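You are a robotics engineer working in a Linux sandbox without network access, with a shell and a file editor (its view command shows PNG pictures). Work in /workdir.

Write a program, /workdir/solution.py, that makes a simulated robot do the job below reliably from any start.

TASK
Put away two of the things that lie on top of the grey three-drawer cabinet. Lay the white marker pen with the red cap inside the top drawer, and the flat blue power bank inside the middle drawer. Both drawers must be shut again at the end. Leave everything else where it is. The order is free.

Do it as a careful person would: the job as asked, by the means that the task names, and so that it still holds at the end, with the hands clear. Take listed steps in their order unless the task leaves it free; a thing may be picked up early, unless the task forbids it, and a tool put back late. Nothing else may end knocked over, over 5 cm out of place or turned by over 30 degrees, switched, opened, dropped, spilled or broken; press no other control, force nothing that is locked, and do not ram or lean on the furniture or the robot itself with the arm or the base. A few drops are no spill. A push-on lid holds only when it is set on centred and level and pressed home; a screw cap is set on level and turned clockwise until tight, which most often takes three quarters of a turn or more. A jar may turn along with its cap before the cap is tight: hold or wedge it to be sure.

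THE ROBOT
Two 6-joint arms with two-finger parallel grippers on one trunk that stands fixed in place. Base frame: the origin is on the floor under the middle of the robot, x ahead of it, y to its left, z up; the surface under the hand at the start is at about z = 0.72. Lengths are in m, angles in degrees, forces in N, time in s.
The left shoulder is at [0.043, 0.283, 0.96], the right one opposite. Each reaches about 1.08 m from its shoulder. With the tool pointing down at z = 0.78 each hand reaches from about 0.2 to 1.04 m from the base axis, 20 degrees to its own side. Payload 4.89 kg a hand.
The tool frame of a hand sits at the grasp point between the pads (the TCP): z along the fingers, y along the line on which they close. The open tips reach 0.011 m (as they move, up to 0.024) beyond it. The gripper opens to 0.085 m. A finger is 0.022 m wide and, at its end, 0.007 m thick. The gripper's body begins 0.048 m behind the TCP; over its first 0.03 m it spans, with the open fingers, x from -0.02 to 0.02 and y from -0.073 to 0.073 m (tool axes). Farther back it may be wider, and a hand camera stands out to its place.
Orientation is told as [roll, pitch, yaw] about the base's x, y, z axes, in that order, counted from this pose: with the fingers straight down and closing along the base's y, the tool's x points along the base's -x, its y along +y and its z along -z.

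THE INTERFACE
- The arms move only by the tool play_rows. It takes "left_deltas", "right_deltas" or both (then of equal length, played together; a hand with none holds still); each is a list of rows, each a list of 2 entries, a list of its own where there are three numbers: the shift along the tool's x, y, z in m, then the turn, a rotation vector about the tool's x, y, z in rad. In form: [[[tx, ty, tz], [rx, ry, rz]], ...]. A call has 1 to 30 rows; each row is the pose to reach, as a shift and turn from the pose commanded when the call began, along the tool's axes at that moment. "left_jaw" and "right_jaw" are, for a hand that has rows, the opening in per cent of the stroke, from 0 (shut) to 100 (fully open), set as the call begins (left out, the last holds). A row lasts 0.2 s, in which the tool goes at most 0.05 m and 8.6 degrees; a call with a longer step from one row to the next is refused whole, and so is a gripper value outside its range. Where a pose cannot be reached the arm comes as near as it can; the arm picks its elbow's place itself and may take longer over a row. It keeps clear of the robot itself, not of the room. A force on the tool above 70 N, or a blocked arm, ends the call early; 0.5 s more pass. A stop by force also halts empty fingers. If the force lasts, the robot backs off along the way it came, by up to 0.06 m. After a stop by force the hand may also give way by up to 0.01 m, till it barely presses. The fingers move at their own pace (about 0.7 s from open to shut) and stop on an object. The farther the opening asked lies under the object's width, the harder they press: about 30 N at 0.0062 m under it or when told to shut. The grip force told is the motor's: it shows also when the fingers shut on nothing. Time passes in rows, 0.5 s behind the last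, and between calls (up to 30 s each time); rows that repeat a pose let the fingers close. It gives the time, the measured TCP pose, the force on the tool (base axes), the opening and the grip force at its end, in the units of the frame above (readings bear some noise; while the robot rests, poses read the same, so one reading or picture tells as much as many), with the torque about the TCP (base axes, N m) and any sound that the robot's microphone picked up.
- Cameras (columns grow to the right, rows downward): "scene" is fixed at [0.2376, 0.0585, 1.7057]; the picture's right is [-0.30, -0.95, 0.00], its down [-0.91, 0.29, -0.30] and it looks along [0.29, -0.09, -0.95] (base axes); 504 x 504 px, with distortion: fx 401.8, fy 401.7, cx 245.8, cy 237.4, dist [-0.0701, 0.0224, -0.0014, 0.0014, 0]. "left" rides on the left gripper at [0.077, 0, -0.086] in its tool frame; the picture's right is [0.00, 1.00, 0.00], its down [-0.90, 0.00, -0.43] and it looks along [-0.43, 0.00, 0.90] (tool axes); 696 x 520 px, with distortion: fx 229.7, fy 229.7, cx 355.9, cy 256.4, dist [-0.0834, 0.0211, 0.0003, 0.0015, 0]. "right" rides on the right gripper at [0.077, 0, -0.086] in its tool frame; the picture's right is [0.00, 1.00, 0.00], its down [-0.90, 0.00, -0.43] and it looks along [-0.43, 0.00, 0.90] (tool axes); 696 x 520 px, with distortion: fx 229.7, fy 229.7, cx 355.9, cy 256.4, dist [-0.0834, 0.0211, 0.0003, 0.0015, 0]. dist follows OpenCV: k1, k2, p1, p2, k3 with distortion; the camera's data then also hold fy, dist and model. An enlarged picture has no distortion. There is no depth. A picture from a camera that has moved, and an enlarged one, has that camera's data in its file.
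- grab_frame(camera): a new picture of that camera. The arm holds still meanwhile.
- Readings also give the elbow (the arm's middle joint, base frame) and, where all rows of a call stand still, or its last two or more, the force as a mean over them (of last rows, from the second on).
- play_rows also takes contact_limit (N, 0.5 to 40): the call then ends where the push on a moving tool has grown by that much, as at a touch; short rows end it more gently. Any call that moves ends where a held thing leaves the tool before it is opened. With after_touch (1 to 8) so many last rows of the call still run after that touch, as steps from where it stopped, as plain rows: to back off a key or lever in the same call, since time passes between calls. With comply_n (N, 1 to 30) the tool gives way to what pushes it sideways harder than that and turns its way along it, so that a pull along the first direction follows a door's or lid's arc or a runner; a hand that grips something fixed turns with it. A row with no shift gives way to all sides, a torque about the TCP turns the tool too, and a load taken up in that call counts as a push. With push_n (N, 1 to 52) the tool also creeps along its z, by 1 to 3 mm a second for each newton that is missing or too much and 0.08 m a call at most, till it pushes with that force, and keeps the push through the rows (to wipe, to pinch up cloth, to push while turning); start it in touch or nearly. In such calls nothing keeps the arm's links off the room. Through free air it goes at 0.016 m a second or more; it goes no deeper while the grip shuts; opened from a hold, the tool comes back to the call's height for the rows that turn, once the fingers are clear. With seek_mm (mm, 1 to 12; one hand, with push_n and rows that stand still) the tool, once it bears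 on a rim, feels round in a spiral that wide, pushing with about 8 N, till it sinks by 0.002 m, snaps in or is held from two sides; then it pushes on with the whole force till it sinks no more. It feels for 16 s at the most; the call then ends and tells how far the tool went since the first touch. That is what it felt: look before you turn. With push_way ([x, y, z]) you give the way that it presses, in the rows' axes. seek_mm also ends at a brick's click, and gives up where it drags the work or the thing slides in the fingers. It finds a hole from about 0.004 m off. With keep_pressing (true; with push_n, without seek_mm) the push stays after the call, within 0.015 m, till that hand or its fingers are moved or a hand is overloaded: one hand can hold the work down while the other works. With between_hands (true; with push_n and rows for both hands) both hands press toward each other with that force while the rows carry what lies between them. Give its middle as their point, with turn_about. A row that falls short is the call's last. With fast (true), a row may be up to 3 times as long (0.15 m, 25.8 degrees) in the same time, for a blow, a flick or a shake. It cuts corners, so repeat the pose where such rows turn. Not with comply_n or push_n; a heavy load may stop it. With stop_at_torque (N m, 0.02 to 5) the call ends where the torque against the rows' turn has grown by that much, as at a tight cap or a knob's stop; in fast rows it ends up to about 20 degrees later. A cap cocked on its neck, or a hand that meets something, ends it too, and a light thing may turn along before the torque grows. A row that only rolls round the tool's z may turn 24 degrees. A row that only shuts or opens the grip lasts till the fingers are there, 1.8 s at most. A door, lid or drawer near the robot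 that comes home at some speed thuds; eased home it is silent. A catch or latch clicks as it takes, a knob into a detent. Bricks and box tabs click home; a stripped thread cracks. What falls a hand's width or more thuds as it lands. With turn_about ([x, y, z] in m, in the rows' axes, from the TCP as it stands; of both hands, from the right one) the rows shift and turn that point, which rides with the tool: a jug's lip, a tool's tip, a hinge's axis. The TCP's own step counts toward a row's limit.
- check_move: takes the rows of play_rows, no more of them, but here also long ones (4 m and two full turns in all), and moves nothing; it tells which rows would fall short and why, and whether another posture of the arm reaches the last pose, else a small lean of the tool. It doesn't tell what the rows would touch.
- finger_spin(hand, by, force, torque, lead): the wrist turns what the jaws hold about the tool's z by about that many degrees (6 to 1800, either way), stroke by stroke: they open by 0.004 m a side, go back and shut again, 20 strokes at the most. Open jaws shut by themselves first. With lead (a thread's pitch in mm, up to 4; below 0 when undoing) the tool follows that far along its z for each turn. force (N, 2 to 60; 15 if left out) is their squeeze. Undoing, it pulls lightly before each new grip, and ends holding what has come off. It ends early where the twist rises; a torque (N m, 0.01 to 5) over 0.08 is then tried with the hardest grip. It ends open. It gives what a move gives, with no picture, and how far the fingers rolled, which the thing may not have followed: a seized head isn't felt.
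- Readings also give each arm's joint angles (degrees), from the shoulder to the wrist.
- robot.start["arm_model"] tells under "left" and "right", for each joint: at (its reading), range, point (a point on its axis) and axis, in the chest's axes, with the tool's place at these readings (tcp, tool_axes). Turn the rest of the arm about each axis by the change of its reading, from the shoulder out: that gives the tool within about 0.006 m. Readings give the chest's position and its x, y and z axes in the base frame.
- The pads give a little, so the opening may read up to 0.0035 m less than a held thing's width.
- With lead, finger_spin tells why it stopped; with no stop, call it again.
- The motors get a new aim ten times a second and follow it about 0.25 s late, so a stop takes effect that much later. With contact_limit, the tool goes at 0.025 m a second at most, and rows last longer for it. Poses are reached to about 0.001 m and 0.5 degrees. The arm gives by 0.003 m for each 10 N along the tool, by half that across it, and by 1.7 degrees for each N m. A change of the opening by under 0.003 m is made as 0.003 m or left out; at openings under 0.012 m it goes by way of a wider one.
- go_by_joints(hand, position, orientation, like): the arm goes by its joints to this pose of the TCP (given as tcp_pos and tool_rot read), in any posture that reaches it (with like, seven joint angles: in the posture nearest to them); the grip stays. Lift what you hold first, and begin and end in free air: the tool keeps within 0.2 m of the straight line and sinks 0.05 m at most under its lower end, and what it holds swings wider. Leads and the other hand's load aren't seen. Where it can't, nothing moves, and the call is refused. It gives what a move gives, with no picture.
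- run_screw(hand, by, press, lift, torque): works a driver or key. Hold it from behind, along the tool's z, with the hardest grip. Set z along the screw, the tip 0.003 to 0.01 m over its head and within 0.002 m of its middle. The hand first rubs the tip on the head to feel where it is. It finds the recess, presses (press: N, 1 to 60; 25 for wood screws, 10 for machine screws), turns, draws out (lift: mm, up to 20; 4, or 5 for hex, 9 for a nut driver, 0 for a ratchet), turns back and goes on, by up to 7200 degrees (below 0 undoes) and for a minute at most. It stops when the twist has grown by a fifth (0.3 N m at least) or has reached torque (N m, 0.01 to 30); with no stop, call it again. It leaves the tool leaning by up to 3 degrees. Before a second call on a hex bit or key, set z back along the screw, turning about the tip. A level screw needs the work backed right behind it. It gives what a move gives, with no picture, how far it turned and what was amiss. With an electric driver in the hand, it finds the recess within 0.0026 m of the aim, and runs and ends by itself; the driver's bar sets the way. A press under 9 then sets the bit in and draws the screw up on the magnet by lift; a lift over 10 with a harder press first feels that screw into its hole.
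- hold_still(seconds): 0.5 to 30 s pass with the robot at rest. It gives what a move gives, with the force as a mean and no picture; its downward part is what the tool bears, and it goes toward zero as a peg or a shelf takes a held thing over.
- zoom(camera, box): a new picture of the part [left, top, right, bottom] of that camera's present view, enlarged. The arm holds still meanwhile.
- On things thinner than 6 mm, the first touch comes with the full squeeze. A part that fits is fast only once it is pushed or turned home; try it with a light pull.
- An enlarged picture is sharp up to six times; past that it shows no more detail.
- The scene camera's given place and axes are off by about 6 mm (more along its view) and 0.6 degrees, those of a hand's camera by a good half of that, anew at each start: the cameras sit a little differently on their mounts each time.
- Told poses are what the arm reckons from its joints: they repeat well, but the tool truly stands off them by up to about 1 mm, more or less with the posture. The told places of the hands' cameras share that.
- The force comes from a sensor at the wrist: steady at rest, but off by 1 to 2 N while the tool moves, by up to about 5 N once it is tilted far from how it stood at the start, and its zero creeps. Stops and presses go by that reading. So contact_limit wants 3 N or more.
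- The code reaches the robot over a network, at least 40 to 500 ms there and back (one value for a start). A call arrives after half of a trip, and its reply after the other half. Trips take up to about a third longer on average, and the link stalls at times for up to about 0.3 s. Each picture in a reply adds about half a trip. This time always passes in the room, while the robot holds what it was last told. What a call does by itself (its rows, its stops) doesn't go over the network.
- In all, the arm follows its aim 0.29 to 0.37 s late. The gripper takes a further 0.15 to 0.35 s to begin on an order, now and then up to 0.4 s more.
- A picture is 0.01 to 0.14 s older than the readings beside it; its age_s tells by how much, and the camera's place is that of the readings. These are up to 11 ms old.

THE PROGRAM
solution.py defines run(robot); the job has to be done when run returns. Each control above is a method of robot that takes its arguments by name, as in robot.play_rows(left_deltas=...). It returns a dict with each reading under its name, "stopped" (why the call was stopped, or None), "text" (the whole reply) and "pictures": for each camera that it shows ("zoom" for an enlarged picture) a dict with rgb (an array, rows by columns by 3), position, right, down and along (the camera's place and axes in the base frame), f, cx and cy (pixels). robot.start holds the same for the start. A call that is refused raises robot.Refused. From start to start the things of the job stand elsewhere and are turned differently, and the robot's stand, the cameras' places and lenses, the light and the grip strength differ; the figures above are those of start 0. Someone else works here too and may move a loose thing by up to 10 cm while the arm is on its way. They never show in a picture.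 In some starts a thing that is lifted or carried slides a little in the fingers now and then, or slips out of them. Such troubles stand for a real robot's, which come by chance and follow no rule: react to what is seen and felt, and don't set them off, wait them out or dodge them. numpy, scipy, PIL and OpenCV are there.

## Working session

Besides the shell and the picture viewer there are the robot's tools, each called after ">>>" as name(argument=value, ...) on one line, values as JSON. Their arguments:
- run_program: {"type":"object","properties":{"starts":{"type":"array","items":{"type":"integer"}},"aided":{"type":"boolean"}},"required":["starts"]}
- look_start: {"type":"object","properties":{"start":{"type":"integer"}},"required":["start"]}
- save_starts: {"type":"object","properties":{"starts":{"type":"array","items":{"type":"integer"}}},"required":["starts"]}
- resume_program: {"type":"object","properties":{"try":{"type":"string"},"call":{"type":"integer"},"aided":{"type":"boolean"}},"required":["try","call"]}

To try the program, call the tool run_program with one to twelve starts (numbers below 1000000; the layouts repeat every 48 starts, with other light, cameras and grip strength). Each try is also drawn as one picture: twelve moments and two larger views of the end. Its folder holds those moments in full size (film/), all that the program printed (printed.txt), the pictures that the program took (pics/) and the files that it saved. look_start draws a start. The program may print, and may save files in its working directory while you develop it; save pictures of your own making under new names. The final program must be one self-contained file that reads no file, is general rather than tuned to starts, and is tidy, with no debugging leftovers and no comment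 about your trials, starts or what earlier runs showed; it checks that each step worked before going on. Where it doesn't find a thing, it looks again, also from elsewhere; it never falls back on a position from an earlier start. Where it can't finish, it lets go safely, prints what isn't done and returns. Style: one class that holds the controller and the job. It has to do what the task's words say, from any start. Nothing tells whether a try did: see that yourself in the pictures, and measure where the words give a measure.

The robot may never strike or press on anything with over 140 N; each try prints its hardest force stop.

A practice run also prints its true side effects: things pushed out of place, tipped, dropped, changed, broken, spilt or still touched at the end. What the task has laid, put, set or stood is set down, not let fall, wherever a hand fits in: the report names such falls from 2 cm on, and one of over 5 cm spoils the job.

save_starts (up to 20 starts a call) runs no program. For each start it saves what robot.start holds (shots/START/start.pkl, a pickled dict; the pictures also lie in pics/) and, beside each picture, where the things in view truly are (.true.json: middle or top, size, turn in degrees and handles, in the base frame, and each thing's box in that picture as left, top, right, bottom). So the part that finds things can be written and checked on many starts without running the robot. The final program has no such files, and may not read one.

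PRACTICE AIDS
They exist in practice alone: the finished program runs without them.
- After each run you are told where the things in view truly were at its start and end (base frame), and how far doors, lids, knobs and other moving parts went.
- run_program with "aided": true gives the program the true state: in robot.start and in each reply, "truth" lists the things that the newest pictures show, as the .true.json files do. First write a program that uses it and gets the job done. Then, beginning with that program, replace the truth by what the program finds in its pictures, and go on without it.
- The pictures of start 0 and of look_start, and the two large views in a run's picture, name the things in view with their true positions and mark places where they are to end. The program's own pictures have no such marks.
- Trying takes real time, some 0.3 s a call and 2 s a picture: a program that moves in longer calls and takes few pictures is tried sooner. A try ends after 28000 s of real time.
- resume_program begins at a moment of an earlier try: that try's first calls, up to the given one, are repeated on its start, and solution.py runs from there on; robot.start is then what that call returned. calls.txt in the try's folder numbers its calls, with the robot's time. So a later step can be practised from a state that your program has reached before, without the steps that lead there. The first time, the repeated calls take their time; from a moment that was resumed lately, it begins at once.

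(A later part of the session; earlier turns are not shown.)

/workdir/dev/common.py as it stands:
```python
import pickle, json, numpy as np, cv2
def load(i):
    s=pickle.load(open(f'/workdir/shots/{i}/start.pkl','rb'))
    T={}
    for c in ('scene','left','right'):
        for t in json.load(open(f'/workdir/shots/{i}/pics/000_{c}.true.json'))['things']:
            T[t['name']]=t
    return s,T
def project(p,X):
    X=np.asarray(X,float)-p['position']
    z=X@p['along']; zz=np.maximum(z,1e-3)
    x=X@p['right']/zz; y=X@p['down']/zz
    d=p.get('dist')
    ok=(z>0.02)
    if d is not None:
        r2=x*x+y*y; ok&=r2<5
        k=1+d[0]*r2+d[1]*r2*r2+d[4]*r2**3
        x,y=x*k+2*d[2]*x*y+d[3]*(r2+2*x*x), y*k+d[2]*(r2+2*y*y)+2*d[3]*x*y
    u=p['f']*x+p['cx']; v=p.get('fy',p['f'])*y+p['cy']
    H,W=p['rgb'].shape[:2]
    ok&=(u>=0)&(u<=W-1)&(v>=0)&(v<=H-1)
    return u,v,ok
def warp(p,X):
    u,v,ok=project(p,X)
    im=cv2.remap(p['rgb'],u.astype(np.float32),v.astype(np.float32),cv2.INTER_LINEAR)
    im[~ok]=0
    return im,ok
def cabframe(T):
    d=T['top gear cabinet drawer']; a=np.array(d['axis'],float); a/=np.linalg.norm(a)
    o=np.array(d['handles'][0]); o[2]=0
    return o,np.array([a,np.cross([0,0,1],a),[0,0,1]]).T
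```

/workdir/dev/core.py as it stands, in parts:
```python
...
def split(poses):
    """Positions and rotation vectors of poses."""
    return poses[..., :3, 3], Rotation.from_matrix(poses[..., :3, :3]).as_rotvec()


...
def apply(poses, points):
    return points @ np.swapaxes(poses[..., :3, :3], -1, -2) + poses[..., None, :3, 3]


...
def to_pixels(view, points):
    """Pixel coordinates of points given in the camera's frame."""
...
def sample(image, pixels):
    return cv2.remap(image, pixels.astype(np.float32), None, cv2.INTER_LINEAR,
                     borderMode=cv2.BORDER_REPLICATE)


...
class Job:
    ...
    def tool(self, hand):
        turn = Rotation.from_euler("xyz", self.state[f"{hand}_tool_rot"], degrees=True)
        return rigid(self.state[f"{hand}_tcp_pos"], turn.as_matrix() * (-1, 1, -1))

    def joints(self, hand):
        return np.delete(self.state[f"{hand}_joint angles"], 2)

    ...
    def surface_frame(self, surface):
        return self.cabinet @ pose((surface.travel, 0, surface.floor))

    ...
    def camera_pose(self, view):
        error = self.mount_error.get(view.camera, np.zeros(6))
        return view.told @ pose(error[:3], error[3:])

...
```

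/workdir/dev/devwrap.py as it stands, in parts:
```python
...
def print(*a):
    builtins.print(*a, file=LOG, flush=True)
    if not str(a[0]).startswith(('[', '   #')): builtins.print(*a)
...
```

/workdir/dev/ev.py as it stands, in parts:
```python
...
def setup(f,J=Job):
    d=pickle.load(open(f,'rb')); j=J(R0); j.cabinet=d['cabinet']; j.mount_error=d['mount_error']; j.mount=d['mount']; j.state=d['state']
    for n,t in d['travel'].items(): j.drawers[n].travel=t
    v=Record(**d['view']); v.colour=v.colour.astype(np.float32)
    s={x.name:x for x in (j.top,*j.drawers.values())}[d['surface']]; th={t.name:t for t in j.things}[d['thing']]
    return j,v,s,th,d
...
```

>>> run_program(starts=[531,529,532,533,534,536,538,539,540,541,549,575], aided=true)

```text
start 531: the program ran to its end; ended at 359 s after 130 calls; force stops 0; side effects: none; picture: runs/008_start531/film.png
truly, at the start (base frame, m): top gear cabinet drawer middle [0.731, -0.095, 0.606], slid to 0.0 (shut 0.0, open 0.455); marker pen middle [0.725, -0.19, 0.729], turned 63.0 degrees; middle gear cabinet drawer middle [0.728, -0.092, 0.408], slid to 0.0 (shut 0.0, open 0.455); power bank middle [1.054, -0.191, 0.728], turned 109.0 degrees; torch middle [0.586, -0.114, 0.742], turned -129.0 degrees; highlighter middle [0.786, -0.275, 0.728], turned -107.0 degrees; masking tape middle [0.789, 0.036, 0.732], turned -136.0 degrees
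truly, at the end (base frame, m): top gear cabinet drawer middle [0.731, -0.095, 0.606], slid to -0.0 (shut 0.0, open 0.455); middle gear cabinet drawer middle [0.728, -0.092, 0.408], slid to -0.0 (shut 0.0, open 0.455); power bank middle [0.813, -0.095, 0.373], turned -180.0 degrees
truly, parts that move: top gear cabinet drawer slides from 0 (shut) to 455 (open) mm: 0 at the start, 0 to 342.9 on the way, -0 at the end; middle gear cabinet drawer slides from 0 (shut) to 455 (open) mm: 0 at the start, 0 to 422.4 on the way, -0 at the end; bottom gear cabinet drawer slides from 0 (shut) to 455 (open) mm: 0 at the start, 0 to 0 on the way, 0 at the end
Trouble: the fingers missed the marker.

start 529: the program ran to its end; ended at 277 s after 104 calls; force stops 0; side effects: none; picture: runs/008_start529/film.png
truly, at the start (base frame, m): top gear cabinet drawer middle [0.731, -0.166, 0.606], slid to 0.0 (shut 0.0, open 0.455); marker pen middle [0.795, -0.262, 0.729], turned -117.0 degrees; middle gear cabinet drawer middle [0.728, -0.162, 0.408], slid to 0.0 (shut 0.0, open 0.455); power bank middle [1.015, -0.274, 0.728], turned 135.0 degrees; torch middle [0.647, -0.199, 0.742], turned -129.0 degrees; masking tape middle [0.789, -0.034, 0.732], turned -136.0 degrees; highlighter middle [0.846, -0.36, 0.728], turned -107.0 degrees
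truly, at the end (base frame, m): top gear cabinet drawer middle [0.731, -0.166, 0.606], slid to -0.0 (shut 0.0, open 0.455); marker pen middle [0.739, -0.198, 0.593], turned -105.0 degrees; middle gear cabinet drawer middle [0.728, -0.162, 0.408], slid to -0.0 (shut 0.0, open 0.455); power bank middle [0.812, -0.154, 0.373], turned 0.0 degrees
truly, parts that move: top gear cabinet drawer slides from 0 (shut) to 455 (open) mm: 0 at the start, 0 to 342.4 on the way, -0 at the end; middle gear cabinet drawer slides from 0 (shut) to 455 (open) mm: 0 at the start, 0 to 424.8 on the way, -0 at the end; bottom gear cabinet drawer slides from 0 (shut) to 455 (open) mm: 0 at the start, 0 to 0 on the way, 0 at the end

start 532: the program ran to its end; ended at 302 s after 128 calls; force stops 0; side effects: none; picture: runs/008_start532/film.png
truly, at the start (base frame, m): top gear cabinet drawer middle [0.767, -0.13, 0.606], slid to 0.0 (shut 0.0, open 0.455); marker pen middle [0.647, -0.145, 0.729], turned 101.0 degrees; middle gear cabinet drawer middle [0.763, -0.127, 0.408], slid to 0.0 (shut 0.0, open 0.455); power bank middle [0.919, -0.14, 0.728], turned -161.0 degrees; torch middle [0.711, -0.238, 0.742], turned -129.0 degrees; masking tape middle [0.825, 0.001, 0.732], turned -136.0 degrees
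truly, at the end (base frame, m): top gear cabinet drawer middle [0.767, -0.13, 0.606], slid to 0.0 (shut 0.0, open 0.455); middle gear cabinet drawer middle [0.763, -0.127, 0.408], slid to -0.0 (shut 0.0, open 0.455); power bank middle [0.846, -0.105, 0.373], turned 165.0 degrees
truly, parts that move: top gear cabinet drawer slides from 0 (shut) to 455 (open) mm: 0 at the start, 0 to 342.7 on the way, 0 at the end; middle gear cabinet drawer slides from 0 (shut) to 455 (open) mm: 0 at the start, 0 to 425.3 on the way, -0 at the end; bottom gear cabinet drawer slides from 0 (shut) to 455 (open) mm: 0 at the start, 0 to 0 on the way, 0 at the end
Trouble: stopped in row 5 (right hand): the held thing left the tool; the commanded pose is now the measured one.
Trouble: the fingers missed the power bank.

start 533: the program ran to its end; ended at 262 s after 89 calls; force stops 0; side effects: none; picture: runs/008_start533/film.png
truly, at the start (base frame, m): top gear cabinet drawer middle [0.802, -0.165, 0.606], slid to 0.0 (shut 0.0, open 0.455); marker pen middle [0.724, -0.314, 0.729], turned 25.0 degrees; middle gear cabinet drawer middle [0.799, -0.162, 0.408], slid to 0.0 (shut 0.0, open 0.455); power bank middle [0.935, -0.209, 0.728], turned 177.0 degrees; torch middle [0.673, -0.2, 0.742], turned -129.0 degrees; highlighter middle [0.871, -0.36, 0.728], turned -107.0 degrees; masking tape middle [0.86, -0.034, 0.732], turned -136.0 degrees
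truly, at the end (base frame, m): top gear cabinet drawer middle [0.802, -0.165, 0.606], slid to -0.0 (shut 0.0, open 0.455); marker pen middle [0.82, -0.189, 0.593], turned 45.0 degrees; middle gear cabinet drawer middle [0.799, -0.162, 0.408], slid to -0.0 (shut 0.0, open 0.455); power bank middle [0.891, -0.186, 0.373], turned 15.0 degrees
truly, parts that move: top gear cabinet drawer slides from 0 (shut) to 455 (open) mm: 0 at the start, 0 to 341.5 on the way, -0 at the end; middle gear cabinet drawer slides from 0 (shut) to 455 (open) mm: 0 at the start, 0 to 427.1 on the way, -0 at the end; bottom gear cabinet drawer slides from 0 (shut) to 455 (open) mm: 0 at the start, 0 to 0 on the way, 0 at the end

start 534: the program ran to its end; ended at 447 s after 169 calls; force stops 0; side effects: power bank was dropped, not set down; power bank was let fall 17 cm into its place; picture: runs/008_start534/film.png
truly, at the start (base frame, m): top gear cabinet drawer middle [0.767, -0.13, 0.606], slid to 0.0 (shut 0.0, open 0.455); marker pen middle [0.711, -0.028, 0.729], turned -39.0 degrees; middle gear cabinet drawer middle [0.763, -0.127, 0.408], slid to 0.0 (shut 0.0, open 0.455); power bank middle [0.895, -0.215, 0.728], turned -80.0 degrees; torch middle [0.699, -0.227, 0.742], turned -129.0 degrees; masking tape middle [0.825, 0.001, 0.732], turned -136.0 degrees; highlighter middle [0.898, -0.387, 0.728], turned -107.0 degrees
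truly, at the end (base frame, m): top gear cabinet drawer middle [0.767, -0.13, 0.606], slid to -0.0 (shut 0.0, open 0.455); middle gear cabinet drawer middle [0.763, -0.127, 0.408], slid to -0.0 (shut 0.0, open 0.455); power bank middle [0.738, -0.194, 0.373], turned 110.0 degrees
truly, parts that move: top gear cabinet drawer slides from 0 (shut) to 455 (open) mm: 0 at the start, 0 to 341.8 on the way, -0 at the end; middle gear cabinet drawer slides from 0 (shut) to 455 (open) mm: 0 at the start, 0 to 423.6 on the way, -0 at the end; bottom gear cabinet drawer slides from 0 (shut) to 455 (open) mm: 0 at the start, 0 to 0 on the way, 0 at the end
Trouble: stopped in row 10 (right hand): the held thing left the tool; the commanded pose is now the measured one.
Trouble: the fingers missed the power bank.
Trouble: the fingers missed the power bank.
Trouble: the fingers missed the power bank.
Trouble: the fingers missed the power bank.
Trouble: the fingers missed the power bank.

start 536: the program ran to its end; ended at 370 s after 141 calls; force stops 0; side effects: none; picture: runs/008_start536/film.png
truly, at the start (base frame, m): top gear cabinet drawer middle [0.767, -0.201, 0.606], slid to 0.0 (shut 0.0, open 0.455); marker pen middle [0.739, -0.309, 0.729], turned -120.0 degrees; middle gear cabinet drawer middle [0.763, -0.198, 0.408], slid to 0.0 (shut 0.0, open 0.455); power bank middle [1.063, -0.275, 0.728], turned 36.0 degrees; torch middle [0.618, -0.216, 0.742], turned -129.0 degrees; highlighter middle [0.817, -0.377, 0.728], turned -107.0 degrees; masking tape middle [0.825, -0.07, 0.732], turned -136.0 degrees
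truly, at the end (base frame, m): top gear cabinet drawer middle [0.767, -0.201, 0.606], slid to 0.0 (shut 0.0, open 0.455); marker pen middle [0.787, -0.219, 0.593], turned -120.0 degrees; middle gear cabinet drawer middle [0.763, -0.198, 0.408], slid to -0.0 (shut 0.0, open 0.455); power bank middle [0.848, -0.201, 0.373], turned 0.0 degrees
truly, parts that move: top gear cabinet drawer slides from 0 (shut) to 455 (open) mm: 0 at the start, 0 to 342.2 on the way, 0 at the end; middle gear cabinet drawer slides from 0 (shut) to 455 (open) mm: 0 at the start, 0 to 425.9 on the way, -0 at the end; bottom gear cabinet drawer slides from 0 (shut) to 455 (open) mm: 0 at the start, 0 to 0 on the way, 0 at the end
Trouble: stopped in row 6 (right hand): the held thing left the tool; the commanded pose is now the measured one.
Trouble: stopped in row 9 (right hand): the held thing left the tool; the commanded pose is now the measured one.

start 538: the program ran to its end; ended at 341 s after 129 calls; force stops 0; side effects: none; picture: runs/008_start538/film.png
truly, at the start (base frame, m): top gear cabinet drawer middle [0.767, -0.13, 0.606], slid to 0.0 (shut 0.0, open 0.455); marker pen middle [0.651, -0.223, 0.729], turned 35.0 degrees; middle gear cabinet drawer middle [0.763, -0.127, 0.408], slid to 0.0 (shut 0.0, open 0.455); power bank middle [1.042, -0.208, 0.728], turned -17.0 degrees; highlighter middle [0.803, -0.293, 0.728], turned -107.0 degrees; torch middle [0.604, -0.132, 0.742], turned -129.0 degrees; masking tape middle [0.825, 0.001, 0.732], turned -136.0 degrees
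truly, at the end (base frame, m): top gear cabinet drawer middle [0.767, -0.13, 0.606], slid to 0.0 (shut 0.0, open 0.455); marker pen middle [0.776, -0.159, 0.593], turned 45.0 degrees; middle gear cabinet drawer middle [0.763, -0.127, 0.408], slid to -0.0 (shut 0.0, open 0.455); power bank middle [0.852, -0.18, 0.373], turned -120.0 degrees
truly, parts that move: top gear cabinet drawer slides from 0 (shut) to 455 (open) mm: 0 at the start, 0 to 342.9 on the way, 0 at the end; middle gear cabinet drawer slides from 0 (shut) to 455 (open) mm: 0 at the start, 0 to 425.7 on the way, -0 at the end; bottom gear cabinet drawer slides from 0 (shut) to 455 (open) mm: 0 at the start, 0 to 0 on the way, 0 at the end
Trouble: the fingers did not come down on the thing.
Trouble: stopped in row 8 (right hand): the held thing left the tool; the commanded pose is now the measured one.

start 539: the program ran to its end; ended at 284 s after 117 calls; force stops 0; side effects: none; picture: runs/008_start539/film.png
truly, at the start (base frame, m): top gear cabinet drawer middle [0.767, -0.201, 0.606], slid to 0.0 (shut 0.0, open 0.455); marker pen middle [0.919, -0.181, 0.729], turned -51.0 degrees; middle gear cabinet drawer middle [0.763, -0.198, 0.408], slid to 0.0 (shut 0.0, open 0.455); power bank middle [1.035, -0.311, 0.728], turned 75.0 degrees; torch middle [0.63, -0.228, 0.742], turned -129.0 degrees; highlighter middle [0.829, -0.389, 0.728], turned -107.0 degrees; masking tape middle [0.825, -0.07, 0.732], turned -136.0 degrees
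truly, at the end (base frame, m): top gear cabinet drawer middle [0.767, -0.201, 0.606], slid to -0.0 (shut 0.0, open 0.455); marker pen middle [0.84, -0.177, 0.594], turned 15.0 degrees; middle gear cabinet drawer middle [0.763, -0.198, 0.408], slid to -0.0 (shut 0.0, open 0.455); power bank middle [0.86, -0.203, 0.373], turned 15.0 degrees
truly, parts that move: top gear cabinet drawer slides from 0 (shut) to 455 (open) mm: 0 at the start, 0 to 342.3 on the way, -0 at the end; middle gear cabinet drawer slides from 0 (shut) to 455 (open) mm: 0 at the start, 0 to 424.6 on the way, -0 at the end; bottom gear cabinet drawer slides from 0 (shut) to 455 (open) mm: 0 at the start, 0 to 0 on the way, 0 at the end
Trouble: the fingers missed the marker.

start 540: the program ran to its end; ended at 266 s after 111 calls; force stops 0; side effects: none; picture: runs/008_start540/film.png
truly, at the start (base frame, m): top gear cabinet drawer middle [0.731, -0.166, 0.606], slid to 0.0 (shut 0.0, open 0.455); marker pen middle [0.659, -0.362, 0.729], turned 118.0 degrees; middle gear cabinet drawer middle [0.728, -0.162, 0.408], slid to 0.0 (shut 0.0, open 0.455); power bank middle [1.024, -0.212, 0.728], turned -75.0 degrees; torch middle [0.653, -0.193, 0.742], turned -129.0 degrees; highlighter middle [0.852, -0.354, 0.728], turned -107.0 degrees; masking tape middle [0.789, -0.034, 0.732], turned -136.0 degrees
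truly, at the end (base frame, m): top gear cabinet drawer middle [0.731, -0.166, 0.606], slid to -0.0 (shut 0.0, open 0.455); marker pen middle [0.725, -0.211, 0.593], turned -150.0 degrees; middle gear cabinet drawer middle [0.728, -0.162, 0.408], slid to -0.0 (shut 0.0, open 0.455); power bank middle [0.812, -0.181, 0.373], turned -165.0 degrees
truly, parts that move: top gear cabinet drawer slides from 0 (shut) to 455 (open) mm: 0 at the start, 0 to 342.3 on the way, -0 at the end; middle gear cabinet drawer slides from 0 (shut) to 455 (open) mm: 0 at the start, 0 to 422 on the way, -0 at the end; bottom gear cabinet drawer slides from 0 (shut) to 455 (open) mm: 0 at the start, 0 to 0 on the way, 0 at the end
Trouble: the fingers missed the marker.

start 541: the program ran to its end; ended at 284 s after 100 calls; force stops 0; side effects: none; picture: runs/008_start541/film.png
truly, at the start (base frame, m): top gear cabinet drawer middle [0.802, -0.166, 0.606], slid to 0.0 (shut 0.0, open 0.455); marker pen middle [0.848, -0.2, 0.729], turned 115.0 degrees; middle gear cabinet drawer middle [0.799, -0.162, 0.408], slid to 0.0 (shut 0.0, open 0.455); power bank middle [0.977, -0.172, 0.728], turned 48.0 degrees; torch middle [0.673, -0.243, 0.742], turned -129.0 degrees; masking tape middle [0.86, -0.034, 0.732], turned -136.0 degrees
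truly, at the end (base frame, m): top gear cabinet drawer middle [0.802, -0.166, 0.606], slid to 0.0 (shut 0.0, open 0.455); marker pen middle [0.887, -0.129, 0.593], turned -180.0 degrees; middle gear cabinet drawer middle [0.799, -0.162, 0.408], slid to -0.0 (shut 0.0, open 0.455); power bank middle [0.896, -0.208, 0.373], turned 60.0 degrees
truly, parts that move: top gear cabinet drawer slides from 0 (shut) to 455 (open) mm: 0 at the start, 0 to 343 on the way, 0 at the end; middle gear cabinet drawer slides from 0 (shut) to 455 (open) mm: 0 at the start, 0 to 429.8 on the way, -0 at the end; bottom gear cabinet drawer slides from 0 (shut) to 455 (open) mm: 0 at the start, 0 to 0 on the way, 0 at the end

start 549: the program ran to its end; ended at 267 s after 91 calls; force stops 0; side effects: none; picture: runs/008_start549/film.png
truly, at the start (base frame, m): top gear cabinet drawer middle [0.873, -0.166, 0.606], slid to 0.0 (shut 0.0, open 0.455); marker pen middle [1.059, -0.342, 0.729], turned 59.0 degrees; middle gear cabinet drawer middle [0.869, -0.162, 0.408], slid to 0.0 (shut 0.0, open 0.455); power bank middle [1.025, -0.226, 0.728], turned 157.0 degrees; torch middle [0.735, -0.192, 0.742], turned -129.0 degrees
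truly, at the end (base frame, m): top gear cabinet drawer middle [0.873, -0.166, 0.606], slid to -0.0 (shut 0.0, open 0.455); marker pen middle [0.945, -0.134, 0.592], turned 45.0 degrees; middle gear cabinet drawer middle [0.869, -0.162, 0.408], slid to -0.0 (shut 0.0, open 0.455); power bank middle [0.963, -0.209, 0.373], turned 60.0 degrees
truly, parts that move: top gear cabinet drawer slides from 0 (shut) to 455 (open) mm: 0 at the start, 0 to 343.6 on the way, -0 at the end; middle gear cabinet drawer slides from 0 (shut) to 455 (open) mm: 0 at the start, 0 to 427.1 on the way, -0 at the end; bottom gear cabinet drawer slides from 0 (shut) to 455 (open) mm: 0 at the start, 0 to 0 on the way, 0 at the end

start 575: the program ran to its end; ended at 256 s after 93 calls; force stops 0; side effects: none; picture: runs/008_start575/film.png
truly, at the start (base frame, m): top gear cabinet drawer middle [0.838, -0.13, 0.606], slid to 0.0 (shut 0.0, open 0.455); marker pen middle [0.81, -0.26, 0.729], turned -140.0 degrees; middle gear cabinet drawer middle [0.834, -0.127, 0.408], slid to 0.0 (shut 0.0, open 0.455); power bank middle [1.049, -0.281, 0.728], turned -72.0 degrees; torch middle [0.693, -0.223, 0.742], turned -129.0 degrees; masking tape middle [0.895, 0.001, 0.732], turned -136.0 degrees; highlighter middle [0.892, -0.385, 0.728], turned -107.0 degrees
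truly, at the end (base frame, m): top gear cabinet drawer middle [0.837, -0.13, 0.606], slid to 0.0001 (shut 0.0, open 0.455); marker pen middle [0.846, -0.163, 0.593], turned -105.0 degrees; middle gear cabinet drawer middle [0.834, -0.127, 0.408], slid to 0.0 (shut 0.0, open 0.455); power bank middle [0.93, -0.174, 0.373], turned -120.0 degrees
truly, parts that move: top gear cabinet drawer slides from 0 (shut) to 455 (open) mm: 0 at the start, 0 to 342.5 on the way, 0.1 at the end; middle gear cabinet drawer slides from 0 (shut) to 455 (open) mm: 0 at the start, 0 to 425.9 on the way, 0 at the end; bottom gear cabinet drawer slides from 0 (shut) to 455 (open) mm: 0 at the start, 0 to 0 on the way, 0 at the end
```

```bash
cd /workdir/dev && python3 sm.py 008
```

```text
529(L1): fit0.16(-3,0,-0.09) fit0.94(-3,0,-0.12) fit0.84(-1,1,0.06) l:bar>0.34 e0t- e1c(-0,-0,-0) e2c(2,-0,-0) T:rt0s0.0[12,41] off(-3,2,1) e3t(-1,0,-1) l:bar>0.00 l:bar>0.33 l:pan>0.42 e4m- e5c(3,2,-0) e6c(-1,-1,-0) T:rt-30s0[-2,12] off(-1,-0,0) e7m(1,-1,0) r:pan>0.10 r:bar>0.00 276s
531(L3): fit0.19(1,-1,0.13) fit0.97(-3,0,0.21) fit0.69(-3,0,0.07) l:bar>0.34 e0t- e1c(-4,2,1) e2c(-2,-2,2) T:rt0s0.0[12,41] <<Trouble: the fingers missed the marker.>> e3c(0,-2,1) e4c(-2,-2,1) T:rt0s0.0[12,41] off(-2,1,-1) e5t(-0,-2,1) l:bar>0.00 l:bar>0.33 l:pan>0.42 e6m- e7c(3,8,-0) e8c(-0,-1,-0) S:r0.25t40 e9c(1,-1,0) e10c(-3,4,0) T:lt-10s0[11,31] off(-1,-6,0) e11m(-1,6,-0) l:pan>0.10 l:bar>0.00 359s
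532(L4): fit0.19(7,0,-0.06) fit0.97(-0,-0,-0.16) fit0.81(-0,1,-0.17) l:bar>0.34 e0t- e1c(-1,6,1) e2c(-3,-3,1) T:lt0s0.0[12,40] off(3,2,-2) e3t(-5,-3,2) l:bar>0.00 l:bar>0.37 l:pan>0.42 e4m- e5c(-6,-2,0) e6c(1,3,1) T:rt-20s0[3,11] <<Trouble: stopped in row 5 (right hand): the held thing left the tool; the commanded pose is now the measured one.>> e7c(3,0,0) e8c(1,2,0) T:rt-20s0[-1,7] <<Trouble: the fingers missed the power bank.>> e9c(-3,-2,0) e10c(-1,-2,-0) T:lt-20s0[1,19] off(4,-3,0) e11m(-4,3,0) l:pan>0.10 l:bar>0.00 302s
533(L5): fit0.31(-3,-2,-0.03) fit1.00(-3,-1,-0.23) fit0.81(-3,-2,-0.4) l:bar>0.34 e0t- e1c(-1,-4,1) e2c(-1,-2,2) T:rt0s0.0[12,41] off(-2,2,-3) e3t(0,-2,3) l:bar>0.00 l:bar>0.43 e4m- e5c(4,-2,0) e6c(1,-0,1) T:rt-30s0[9,23] off(-0,-2,0) e7m(-3,-2,0) l:bar>0.00 262s
534(L6): fit0.16(-1,-0,0.16) fit1.00(-2,-1,0.19) fit0.66(-2,-1,0.24) l:bar>0.34 e0t- e1c(-5,-5,0) e2c(-3,-1,0) T:rt0s0.0[12,41] off(-1,2,-1) e3t(-2,-3,2) l:bar>0.00 l:bar>0.37 l:pan>0.42 e4m- e5c(8,1,0) e6c(2,-0,-0) T:rt20s0[8,14] <<Trouble: stopped in row 10 (right hand): the held thing left the tool; the commanded pose is now the measured one.>> e7c- e8m+ e9m+ T:lt-10s0[-1,26] <<Trouble: the fingers missed the power bank.>> e10c- e11m+ e12m+ T:lt-10s0[-1,26] <<Trouble: the fingers missed the power bank.>> e13c- e14m+ e15m+ T:lt-10s0[-0,26] <<Trouble: the fingers missed the power bank.>> e16c- e17m+ e18m+ T:lt-10s0[-1,26] <<Trouble: the fingers missed the power bank.>> e19c- e20m+ e21m+ T:lt-10s0[-1,26] <<Trouble: the fingers missed the power bank.>> e22c- e23m+ l:pan>0.10 l:bar>0.00 447s
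536(L8): fit0.41(-3,3,0.34) fit0.97(-4,1,-0.03) fit0.88(-1,0,0.08) l:bar>0.34 e0t- e1c(-2,-4,1) e2c(3,0,0) T:rt0s0.0[12,41] <<Trouble: stopped in row 6 (right hand): the held thing left the tool; the commanded pose is now the measured one.>> e3c(-0,0,-0) e4c(3,0,0) T:rt0s0.0[12,41] off(-2,1,1) e5t(1,-1,-1) l:bar>0.00 l:bar>0.39 l:pan>0.42 e6m- e7c(-7,1,-0) e8c(-0,-0,-1) S:r0.06t30 e9c(-0,1,-1) e10c(-1,-1,0) T:rt30s0[6,24] <<Trouble: stopped in row 9 (right hand): the held thing left the tool; the commanded pose is now the measured one.>> e11c(0,-1,-0) e12c(1,1,-0) T:rt30s0[6,24] off(-5,1,0) e13m(2,0,-0) r:pan>0.10 r:bar>0.00 370s
538(L10): fit0.19(-2,11,0.55) fit0.69(1,11,0.57) fit0.78(1,8,-0.21) l:bar>0.34 e0t- e1c(3,-1,1) e2c(0,-3,1) T:rt0s0.0[11,40] off(-3,5,-2) e3t(3,-6,2) l:bar>0.00 l:bar>0.37 l:pan>0.42 e4m- e5c(4,1,-0) e6c(0,-2,0) S:r0.08t30 <<Trouble: the fingers did not come down on the thing.>> e7c(0,-7,-0) e8c(4,-1,0) T:rt-40s0[8,18] <<Trouble: stopped in row 8 (right hand): the held thing left the tool; the commanded pose is now the measured one.>> e9c(-2,-7,0) e10c(-1,1,1) T:rt-40s0[8,18] off(1,3,0) e11m(-3,3,0) l:pan>0.10 l:bar>0.00 340s
539(L11): fit0.22(-1,3,0.11) fit0.97(-1,2,0.01) fit0.72(-2,2,0.12) l:bar>0.34 e0t- e1c(6,18,0) e2c(-1,-1,0) T:rt0s0.0[12,39] <<Trouble: the fingers missed the marker.>> e3c(0,1,-0) e4c(-4,0,-1) T:rt20s0.0[5,33] off(-4,2,-2) e5t(-2,-2,2) l:bar>0.00 l:bar>0.39 l:pan>0.42 e6m- e7c(-19,19,-0) e8c(1,-2,0) T:rt-30s0[9,24] off(-1,1,0) e9m(-2,1,-0) r:pan>0.10 r:bar>0.00 284s
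540(L12): fit0.22(-4,-0,-0.01) fit0.97(-3,-0,-0.16) fit0.81(-3,-1,-0.11) l:bar>0.34 e0t- e1c(12,-12,0) e2c(4,-0,0) T:rt0s0.0[12,40] <<Trouble: the fingers missed the marker.>> e3c(1,-0,1) e4c(4,-0,0) T:rt0s0.0[12,40] off(-3,1,1) e5t(0,-0,-1) l:bar>0.00 l:bar>0.33 l:pan>0.42 e6m- e7c(-6,14,1) e8c(1,0,0) T:rt30s0[3,18] off(-1,1,0) e9m(-0,-2,0) r:pan>0.10 r:bar>0.00 266s
541(L13): fit0.31(1,-0,0.4) fit0.94(1,-1,0.36) fit0.78(-0,-2,0.45) l:bar>0.34 e0t- e1c(-2,1,0) e2c(2,-2,1) T:rt0s0.0[12,40] off(1,4,2) e3t(2,3,-2) l:bar>0.00 l:bar>0.43 e4m- e5c(-1,-2,-0) e6c(-1,1,-0) T:rt-30s0[9,25] off(4,-2,0) e7m(3,-2,-1) l:pan>0.10 l:bar>0.00 284s
549(L21): fit0.22(0,1,0.18) fit1.00(-1,0,0.28) fit1.00(-2,0,0.27) l:bar>0.34 e0t- e1c(-4,-2,0) e2c(-2,-2,0) T:rt-20s0.04[1,29] off(-3,-3,-1) e3t(-3,-4,1) l:bar>0.00 l:bar>0.43 e4m- e5c(2,-2,0) e6c(-2,0,0) T:rt-40s0[8,17] off(1,-3,0) e7m(-3,-3,-0) l:bar>0.00 267s
575(L47): fit0.50(-2,-0,0.25) fit0.97(-1,-1,0.19) fit0.56(-2,-0,-0.18) l:bar>0.34 e0t- e1c(2,4,-0) e2c(2,1,-0) T:rt0s0.0[12,41] off(-3,3,1) e3t(-1,1,-1) l:bar>0.00 l:bar>0.43 e4m- e5c(5,2,0) e6c(4,0,0) T:rt30s0[6,20] off(-4,0,0) e7m(0,0,0) l:bar>0.00 256s
```

```bash
cd /workdir/runs; for k in 531 539 540 532; do echo == $k; grep -B6 -A3 "missed" 008_start$k/log.txt | cut -c1-200; done; echo; grep -A22 "TRANSFER pick" 008_start534/log.txt | sed -n '21,48p' | cut -c1-200; grep -B4 -A3 "come down" 008_start538/log.txt | cut -c1-200;  grep " fit " 008_start5{38,39,40}/log.txt | cut -c1-260
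```

```text
== 531
[56s #20] plan marker right tilt 0 shift 0.0 open 0.040 score 11,40 place [-0.264 -0.015  0.027] cpu 1.1
[69s #23] examine[2] cabinet top marker True at [-0.295  0.071] -74 err [-1.7 -2.1] 1.7
[69s #23] plan marker right tilt 0 shift 0.0 open 0.040 score 12,41 place [-0.264  0.005  0.027] cpu 1.1
[69s #23] TRANSFER pick [ 0.724 -0.188  0.747] place [0.507 0.123 0.611]
   #26 t79 r n9 {'contact_limit': 6} p[ 0.724 -0.187  0.751] F[-0.3  0.8  1.8] w0.0396 g0 stopped in row 9 (right hand): the force on the tool changed by as much as was asked; the commanded pose now l
   #27 t80 r n1 {'right_jaw': 47.05882352941176} p[ 0.724 -0.187  0.751] F[-0.3  1.   1.6] w0.0396 g0  
Trouble: the fingers missed the marker.
[86s #30] examine[3] cabinet top marker True at [-0.312  0.   ] -74 err [ 0.2 -1.8] 0.9
[86s #30] plan marker right tilt 0 shift 0.0 open 0.040 score 11,40 place [-0.264 -0.005  0.027] cpu 1.2
[92s #32] examine[4] cabinet top marker True at [-0.311 -0.001] -74 err [-1.5 -1.7] 1.2
== 539
[68s #24] examine[2] cabinet top marker True at [-0.33  -0.123] 173 err [-1.1 -0.6] 0.4
[68s #24] plan marker right tilt 0 shift 0.0 open 0.040 score 12,39 place [-0.264 -0.065  0.027] cpu 0.9
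[68s #24] TRANSFER pick [ 0.92  -0.181  0.747] place [0.589 0.066 0.611]
   #27 t76 r n9 {'contact_limit': 6} p[ 0.92  -0.182  0.747] F[ 0.3 -1.   0. ] w0.0404 g0  
   #28 t77 r n1 {'right_jaw': 0.0} p[ 0.92  -0.182  0.747] F[ 0.2 -0.9  0. ] w0.0000 g20  
   #29 t79 r n1 {'right_jaw': 47.05882352941176} p[ 0.92  -0.182  0.747] F[ 0.2 -0.9  0.4] w0.0400 g0  
Trouble: the fingers missed the marker.
[84s #32] examine[3] cabinet top marker True at [-0.324 -0.189] 174 err [0.1 1.1] -0.4
[84s #32] plan marker right tilt 20 shift -0.04 open 0.040 score -7,21 place [-0.262 -0.063  0.029] cpu 0.5
[89s #34] examine[4] cabinet top marker True at [-0.328 -0.189] 175 err [-3.7  0.1] -0.9
== 540
[48s #19] plan marker right tilt 0 shift 0.0 open 0.040 score 11,40 place [-0.274 -0.085  0.027] cpu 1.1
[59s #22] examine[2] cabinet top marker True at [-0.326  0.192] -17 err [ 3.7 -0.1] 0.3
[59s #22] plan marker right tilt 0 shift 0.0 open 0.040 score 12,40 place [-0.274 -0.085  0.027] cpu 1.1
[59s #22] TRANSFER pick [ 0.661 -0.365  0.747] place [0.579 0.109 0.611]
   #25 t67 r n9 {'contact_limit': 6} p[ 0.661 -0.366  0.759] F[0.3 0.1 0.4] w0.0403 g0 stopped in row 8 (right hand): the force on the tool changed by as much as was asked; the commanded pose now l 
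   #26 t68 r n1 {'right_jaw': 47.05882352941176} p[ 0.661 -0.366  0.759] F[ 0.8 -0.3  0. ] w0.0403 g1  
Trouble: the fingers missed the marker.
[72s #29] examine[3] cabinet top marker True at [-0.397  0.193] -18 err [ 0.7 -0.4] 0.9
[72s #29] plan marker right tilt 0 shift 0.0 open 0.040 score 11,40 place [-0.264 -0.025  0.027] cpu 1.0
[77s #31] examine[4] cabinet top marker True at [-0.4    0.194] -17 err [ 3.9 -0.5] 0.2
== 532
[189s #82] examine[8] cabinet top power bank True at [-0.353 -0.108] -27 err [1.4 2.5] 0.2
[189s #82] plan power bank right tilt -20 shift 0 open 0.085 score -1,7 place [-0.282 -0.066  0.022] cpu 0.3
[189s #82] TRANSFER pick [ 0.923 -0.137  0.742] place [0.544 0.183 0.387]
   #85 t196 r n8 {'contact_limit': 6} p[ 0.923 -0.136  0.742] F[ 1.  -0.3 -0.2] w0.0852 g0  
   #86 t198 r n1 {'right_jaw': 0.0} p[ 0.922 -0.135  0.746] F[-3.4  0.7  9.8] w0.0000 g28  
   #87 t201 r n1 {'right_jaw': 99.99999999999999} p[ 0.922 -0.135  0.746] F[ 1.5 -1.2 -0.4] w0.0847 g0  
Trouble: the fingers missed the power bank.
[206s #90] examine[9] cabinet top power bank True at [-0.313 -0.027] 153 err [-2.6 -1.8] 0.2
[206s #90] plan power bank left tilt -20 shift 0 open 0.085 score -1,17 place [-0.273 -0.077  0.022] cpu 0.4
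[224s #95] examine[10] cabinet top power bank True at [-0.308 -0.025] -27 err [-0.8 -2.2] -0.3

[153s #55] drawer middle drawer left panel 0.371->0.425 [-0.045 -0.16   0.557] z [ 0. -0. -1.]
   #59 t162 l n9 {'contact_limit': 8} p[0.484 0.379 0.557] F[0.1 0.5 0.9] w0.0425 g0  
   #60 t164 l n1 {'left_jaw': 0.0} p[0.483 0.379 0.557] F[-1.3  0.9  0.7] w0.0180 g29  
--
[192s #70] TRANSFER pick [ 0.895 -0.215  0.742] place [0.547 0.183 0.387]
   #73 t200 r n8 {'contact_limit': 6} p[ 0.895 -0.215  0.742] F[-1.2  0.2  0.2] w0.0850 g0  
   #74 t202 r n1 {'right_jaw': 0.0} p[ 0.895 -0.215  0.742] F[-0.3  0.4  2.5] w0.0680 g29  
   #78 t214 r n10 {} p[0.539 0.199 0.564] F[-0.6  0.7 -0.5] w0.0439 g2 stopped in row 10 (right hand): the held thing left the tool; the commanded pose is now the measured one ['heard: thud', 'stopped
   #79 t216 r n1 {} p[0.539 0.199 0.564] F[-0.7  0.6 -0.2] w0.0000 g21  
Trouble: stopped in row 10 (right hand): the held thing left the tool; the commanded pose is now the measured one.
[224s #83] examine[7] cabinet top power bank False 
[231s #85] examine[8] middle drawer power bank True at [-0.262  0.065] -115
[231s #85] plan power bank left tilt -10 shift 0 open 0.085 score -2,25 place [-0.284 -0.064  0.021] cpu 0.4
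[231s #85] plan power bank left tilt -10 shift 0 open 0.085 score -2,25 place [-0.284 -0.064  0.021] cpu 0.4
[251s #90] examine[9] middle drawer power bank True at [-0.255  0.067] 65
[251s #90] plan power bank left tilt -10 shift 0 open 0.085 score -1,26 place [-0.284 -0.054  0.021] cpu 0.4
[251s #90] TRANSFER pick [0.434 0.107 0.386] place [0.54  0.173 0.386]
   #93 t260 l n13 {'contact_limit': 6} p[0.434 0.107 0.391] F[0.6 0.5 1.5] w0.0853 g0 stopped in row 13 (left hand): the force on the tool changed by as much as was asked; the commanded pose now l 
   #94 t261 l n1 {'left_jaw': 99.99999999999999} p[0.434 0.107 0.391] F[0.7 0.3 1.7] w0.0853 g0  
Trouble: the fingers missed the power bank.
[270s #98] examine[10] cabinet top power bank False 
[275s #100] examine[11] middle drawer power bank True at [-0.255  0.069] -115
[275s #100] plan power bank left tilt -10 shift 0 open 0.085 score -1,27 place [-0.274 -0.054  0.021] cpu 0.5
[275s #100] plan power bank left tilt -10 shift 0 open 0.085 score -1,27 place [-0.274 -0.054  0.021] cpu 0.5
[280s #102] examine[12] middle drawer power bank True at [-0.255  0.066] 65
[280s #102] plan power bank left tilt -10 shift 0 open 0.085 score -1,26 place [-0.284 -0.054  0.021] cpu 0.5
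[280s #102] TRANSFER pick [0.434 0.107 0.386] place [0.54  0.173 0.386]
   #105 t289 l n13 {'contact_limit': 6} p[0.434 0.107 0.39 ] F[ 0.8 -0.1  2.1] w0.0853 g0 stopped in row 13 (left hand): the force on the tool changed by as much as was asked; the commanded pose now l
[194s #72] examine[6] cabinet top power bank True at [-0.489 -0.151] 118 err [ 0.  -2.3] 0.3
[194s #72] plan slide right [-0.08  0.    0.  ] tilt 30 cpu 0.7
[194s #72] SLIDE [ 1.042 -0.21   0.763]
   #75 t203 r n10 {'contact_limit': 5} p[ 1.042 -0.21   0.755] F[-0.9 -0.1  0.7] w0.0000 g22  
Trouble: the fingers did not come down on the thing.
[211s #79] examine[7] cabinet top power bank True at [-0.41  -0.127] 118 err [ 0.5 -6.6] -0.0
[211s #79] plan power bank right tilt -40 shift 0 open 0.085 score 7,18 place [-0.33  -0.034  0.022] cpu 0.3
[216s #81] examine[8] cabinet top power bank True at [-0.403 -0.127] 118 err [ 3.5 -0.9] 0.3
008_start538/log.txt:[0s #0] fit 0.19 cab [0.593 0.027] 135.55 ('err', array([-2.324, 11.192]), np.float64(0.55)) {'left': array([ 3.4,  2.1,  3.1,  4.4, -1.9, -6.9]), 'right': array([ 0.1,  0.1,  7.7, -3.3,  2.8,  4.4])}
008_start538/log.txt:[9s #3] fit 0.69 cab [0.59 0.03] 135.57 ('err', array([ 1.16 , 11.205]), np.float64(0.57)) {'left': array([ 3.8,  2. ,  3.9,  7.5, -2.3, -1.9]), 'right': array([-0.8,  1. ,  8.2,  4.2,  9. ,  7.4])}
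008_start538/log.txt:[12s #5] fit 0.78 cab [0.593 0.032] 134.79 ('err', array([0.761, 8.385]), np.float64(-0.21)) {'left': array([ 4. ,  1.8,  3.8,  4.5, -2.1,  1.9]), 'right': array([ 0.6,  2.4,  9.4, 13.6,  5.1,  6.8])}
008_start539/log.txt:[0s #0] fit 0.22 cab [ 0.597 -0.036] 135.11 ('err', array([-0.768,  3.084]), np.float64(0.11)) {'left': array([ 3.1,  5.2,  8.7, -2.1, -1. , -7.6]), 'right': array([ 1.2,  2. ,  1.7,  6.1, -0.2, -1.8])}
008_start539/log.txt:[10s #3] fit 0.97 cab [ 0.598 -0.035] 135.01 ('err', array([-1.343,  2.141]), np.float64(0.01)) {'left': array([ 3.2,  5. ,  8.7, -4.2, -2.3, -7.3]), 'right': array([ 1.3,  1.6,  1.5,  3.4, -0.4,  0.3])}
008_start539/log.txt:[12s #5] fit 0.72 cab [ 0.599 -0.036] 135.12 ('err', array([-2.038,  1.697]), np.float64(0.12)) {'left': array([ 3.2,  5.1,  8.8, -4.4, -2.4, -8.8]), 'right': array([ 1.2,  1.1,  1.5, -1.2,  0.1, -1.8])}
008_start540/log.txt:[0s #0] fit 0.22 cab [ 0.567 -0.001] 134.99 ('err', array([-4.298, -0.325]), np.float64(-0.01)) {'left': array([ 1.3, -2.5, -3.1,  5.1, -0.6,  2.4]), 'right': array([ 4.2, -0.2,  6. ,  0.3,  2.1, -1.2])}
008_start540/log.txt:[9s #3] fit 0.97 cab [0.567 0.   ] 134.84 ('err', array([-3.212, -0.42 ]), np.float64(-0.16)) {'left': array([ 1.1, -2.7, -3.2,  4.1,  1.3,  4.4]), 'right': array([ 4. ,  0.2,  5.8,  5.8,  4.2, -1.2])}
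008_start540/log.txt:[11s #5] fit 0.81 cab [0.567 0.001] 134.89 ('err', array([-2.863, -0.98 ]), np.float64(-0.11)) {'left': array([ 1.1, -2.7, -3.3,  5.2,  1.1,  4.6]), 'right': array([ 3.9,  0.5,  4.9,  3.8,  5.4, -1.1])}
```

```bash
cd /workdir/dev && R=../runs/008_start; python3 ev.py 4 1.8 ${R}534/e{04,08,09,23}.pkl ${R}539/e{01,07}.pkl ${R}540/e07.pkl ${R}538/e01.pkl; ls ../runs/008_start534/pics | head -50 | tr '\n' ' '
```

```text
000_left.json 000_left.png 000_right.json 000_right.png 000_scene.json 000_scene.png 004_zoom.json 004_zoom.png 007_zoom.json 007_zoom.png 026_zoom.json 026_zoom.png 029_zoom.json 029_zoom.png 034_right.json 034_right.png 051_zoom.json 051_zoom.png 089_zoom.json 089_zoom.png 092_zoom.json 092_zoom.png 096_right.json 096_right.png 111_zoom.json 111_zoom.png 114_zoom.json 114_zoom.png 120_left.json 120_left.png 129_zoom.json 129_zoom.png 132_zoom.json 132_zoom.png 134_left.json 134_left.png 143_zoom.json 143_zoom.png 147_zoom.json 147_zoom.png 149_left.json 149_left.png 158_zoom.json 158_zoom.png 160_zoom.json 160_zoom.png 162_left.json 162_left.png 171_zoom.json 171_zoom.png 
```

View /workdir/dev/m.png

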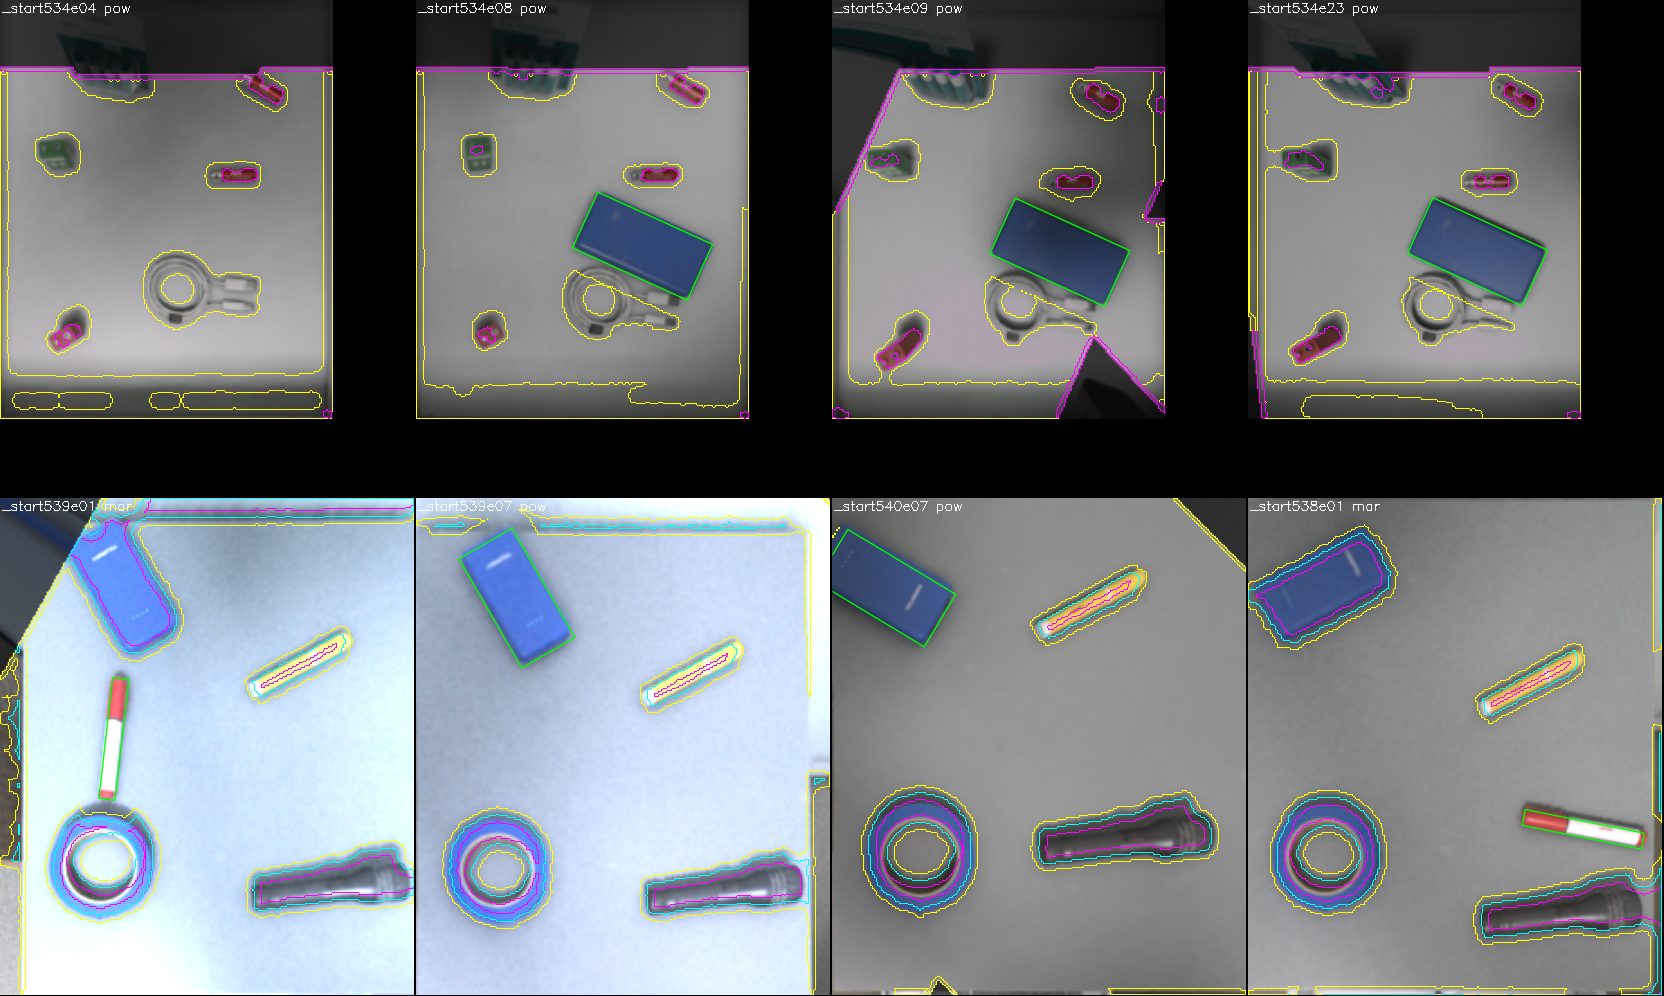

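```bash
cd /workdir/dev && cat > t1.py <<'E'
from ev import *
for f in ['539/e01','539/e07','539/e03','540/e01','540/e07','540/e03','531/e07','534/e05']:
    j,v,s,th,d=setup('../runs/008_start'+f+'.pkl')
    rel=inv(j.tool(v.camera)@j.mount[v.camera])@v.told
    pts=apply(inv(j.camera_pose(v))@j.surface_frame(s),s.cells[50:200:10,50:200:10].reshape(-1,3)); c=np.median(sample(v.colour,to_pixels(v,pts)[None])[0],0)
    print(f,v.camera,v.n,'rel',1e3*split(rel)[0],np.degrees(split(rel)[1]),v.focal,v.centre,v.size,'col',np.exp(c)-12,'eye',(inv(j.cabinet)@v.told)[:3,3],'q',j.joints(v.camera))
E
python3 t1.py; cat ../runs/008_start539/pics/029_zoom.json; echo; sed -n 24,34p ../runs/008_start539/calls.txt | cut -c1-200
```

```text
539/e01 left 20 rel [-1.539  0.349  0.094] [ 0.012 -0.028 -0.003] [331.6 331.6] [393.4 402.7] [696 517] col [ 78.962 109.294 122.508] eye [-0.171 -0.035  1.222] q [  32.1   43.9   35.4   93.8   83.  -139.7]
539/e07 left 78 rel [-0.637  0.788  0.18 ] [ 0.069 -0.004 -0.024] [337. 337.] [332.2 411.3] [696 517] col [ 84.153 115.597 127.853] eye [-0.074 -0.092  1.262] q [ 15.6  27.5  61.4 105.7  71.1 115.4]
539/e03 right 32 rel [0.734 1.092 0.442] [ 0.095 -0.046 -0.041] [341.9 341.9] [329.1 417.1] [696 517] col [110.313 125.48  127.336] eye [-0.398  0.112  1.227] q [-17.7  29.1  56.3  82.6  74.7  96.8]
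540/e01 left 19 rel [0.684 0.155 0.075] [-0.038 -0.088  0.026] [370. 370.] [292.3 451.5] [696 517] col [90.518 99.755 90.665] eye [-0.138 -0.034  1.253] q [21.  39.4 38.7 93.1 79.6 72.8]
540/e07 left 75 rel [0.801 0.685 0.357] [ 0.063 -0.091 -0.073] [300.7 300.7] [352.5 365.1] [696 517] col [114.018 124.942 114.848] eye [-0.183 -0.141  1.15 ] q [ 13.5  45.3  45.5  95.3  66.7 103.9]
540/e03 right 29 rel [ 1.29   0.123 -0.036] [ 0.144  0.047 -0.07 ] [341.8 341.8] [328.3 416.9] [696 517] col [114.465 124.972 113.778] eye [-0.401  0.111  1.226] q [-15.7  23.7  64.4  85.6  74.7  98.7]
531/e07 left 77 rel [0.526 0.82  0.43 ] [-0.005 -0.006 -0.047] [300.7 300.7] [352.5 365.1] [696 517] col [113.56  126.083 113.074] eye [-0.182 -0.14   1.15 ] q [ 8.5 40.5 53.3 96.3 66.2 98. ]
534/e05 left 67 rel [ 0.094  1.077 -0.398] [-0.022 -0.026 -0.049] [377.1 377.1] [285.7 460.3] [696 517] col [116.115 127.626 118.64 ] eye [-0.13   0.128  1.249] q [ 32.4  32.8  49.5 103.4  98.5  83.7]

24 67.8 s grab_frame
25 71.0 s play_rows
26 73.1 s play_rows
27 75.6 s play_rows
28 77.1 s play_rows
29 78.6 s play_rows
30 80.5 s play_rows
31 84.3 s play_rows
32 84.3 s zoom
33 88.8 s play_rows
34 88.8 s grab_framecat: ../runs/008_start539/pics/029_zoom.json: No such file or directory
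```

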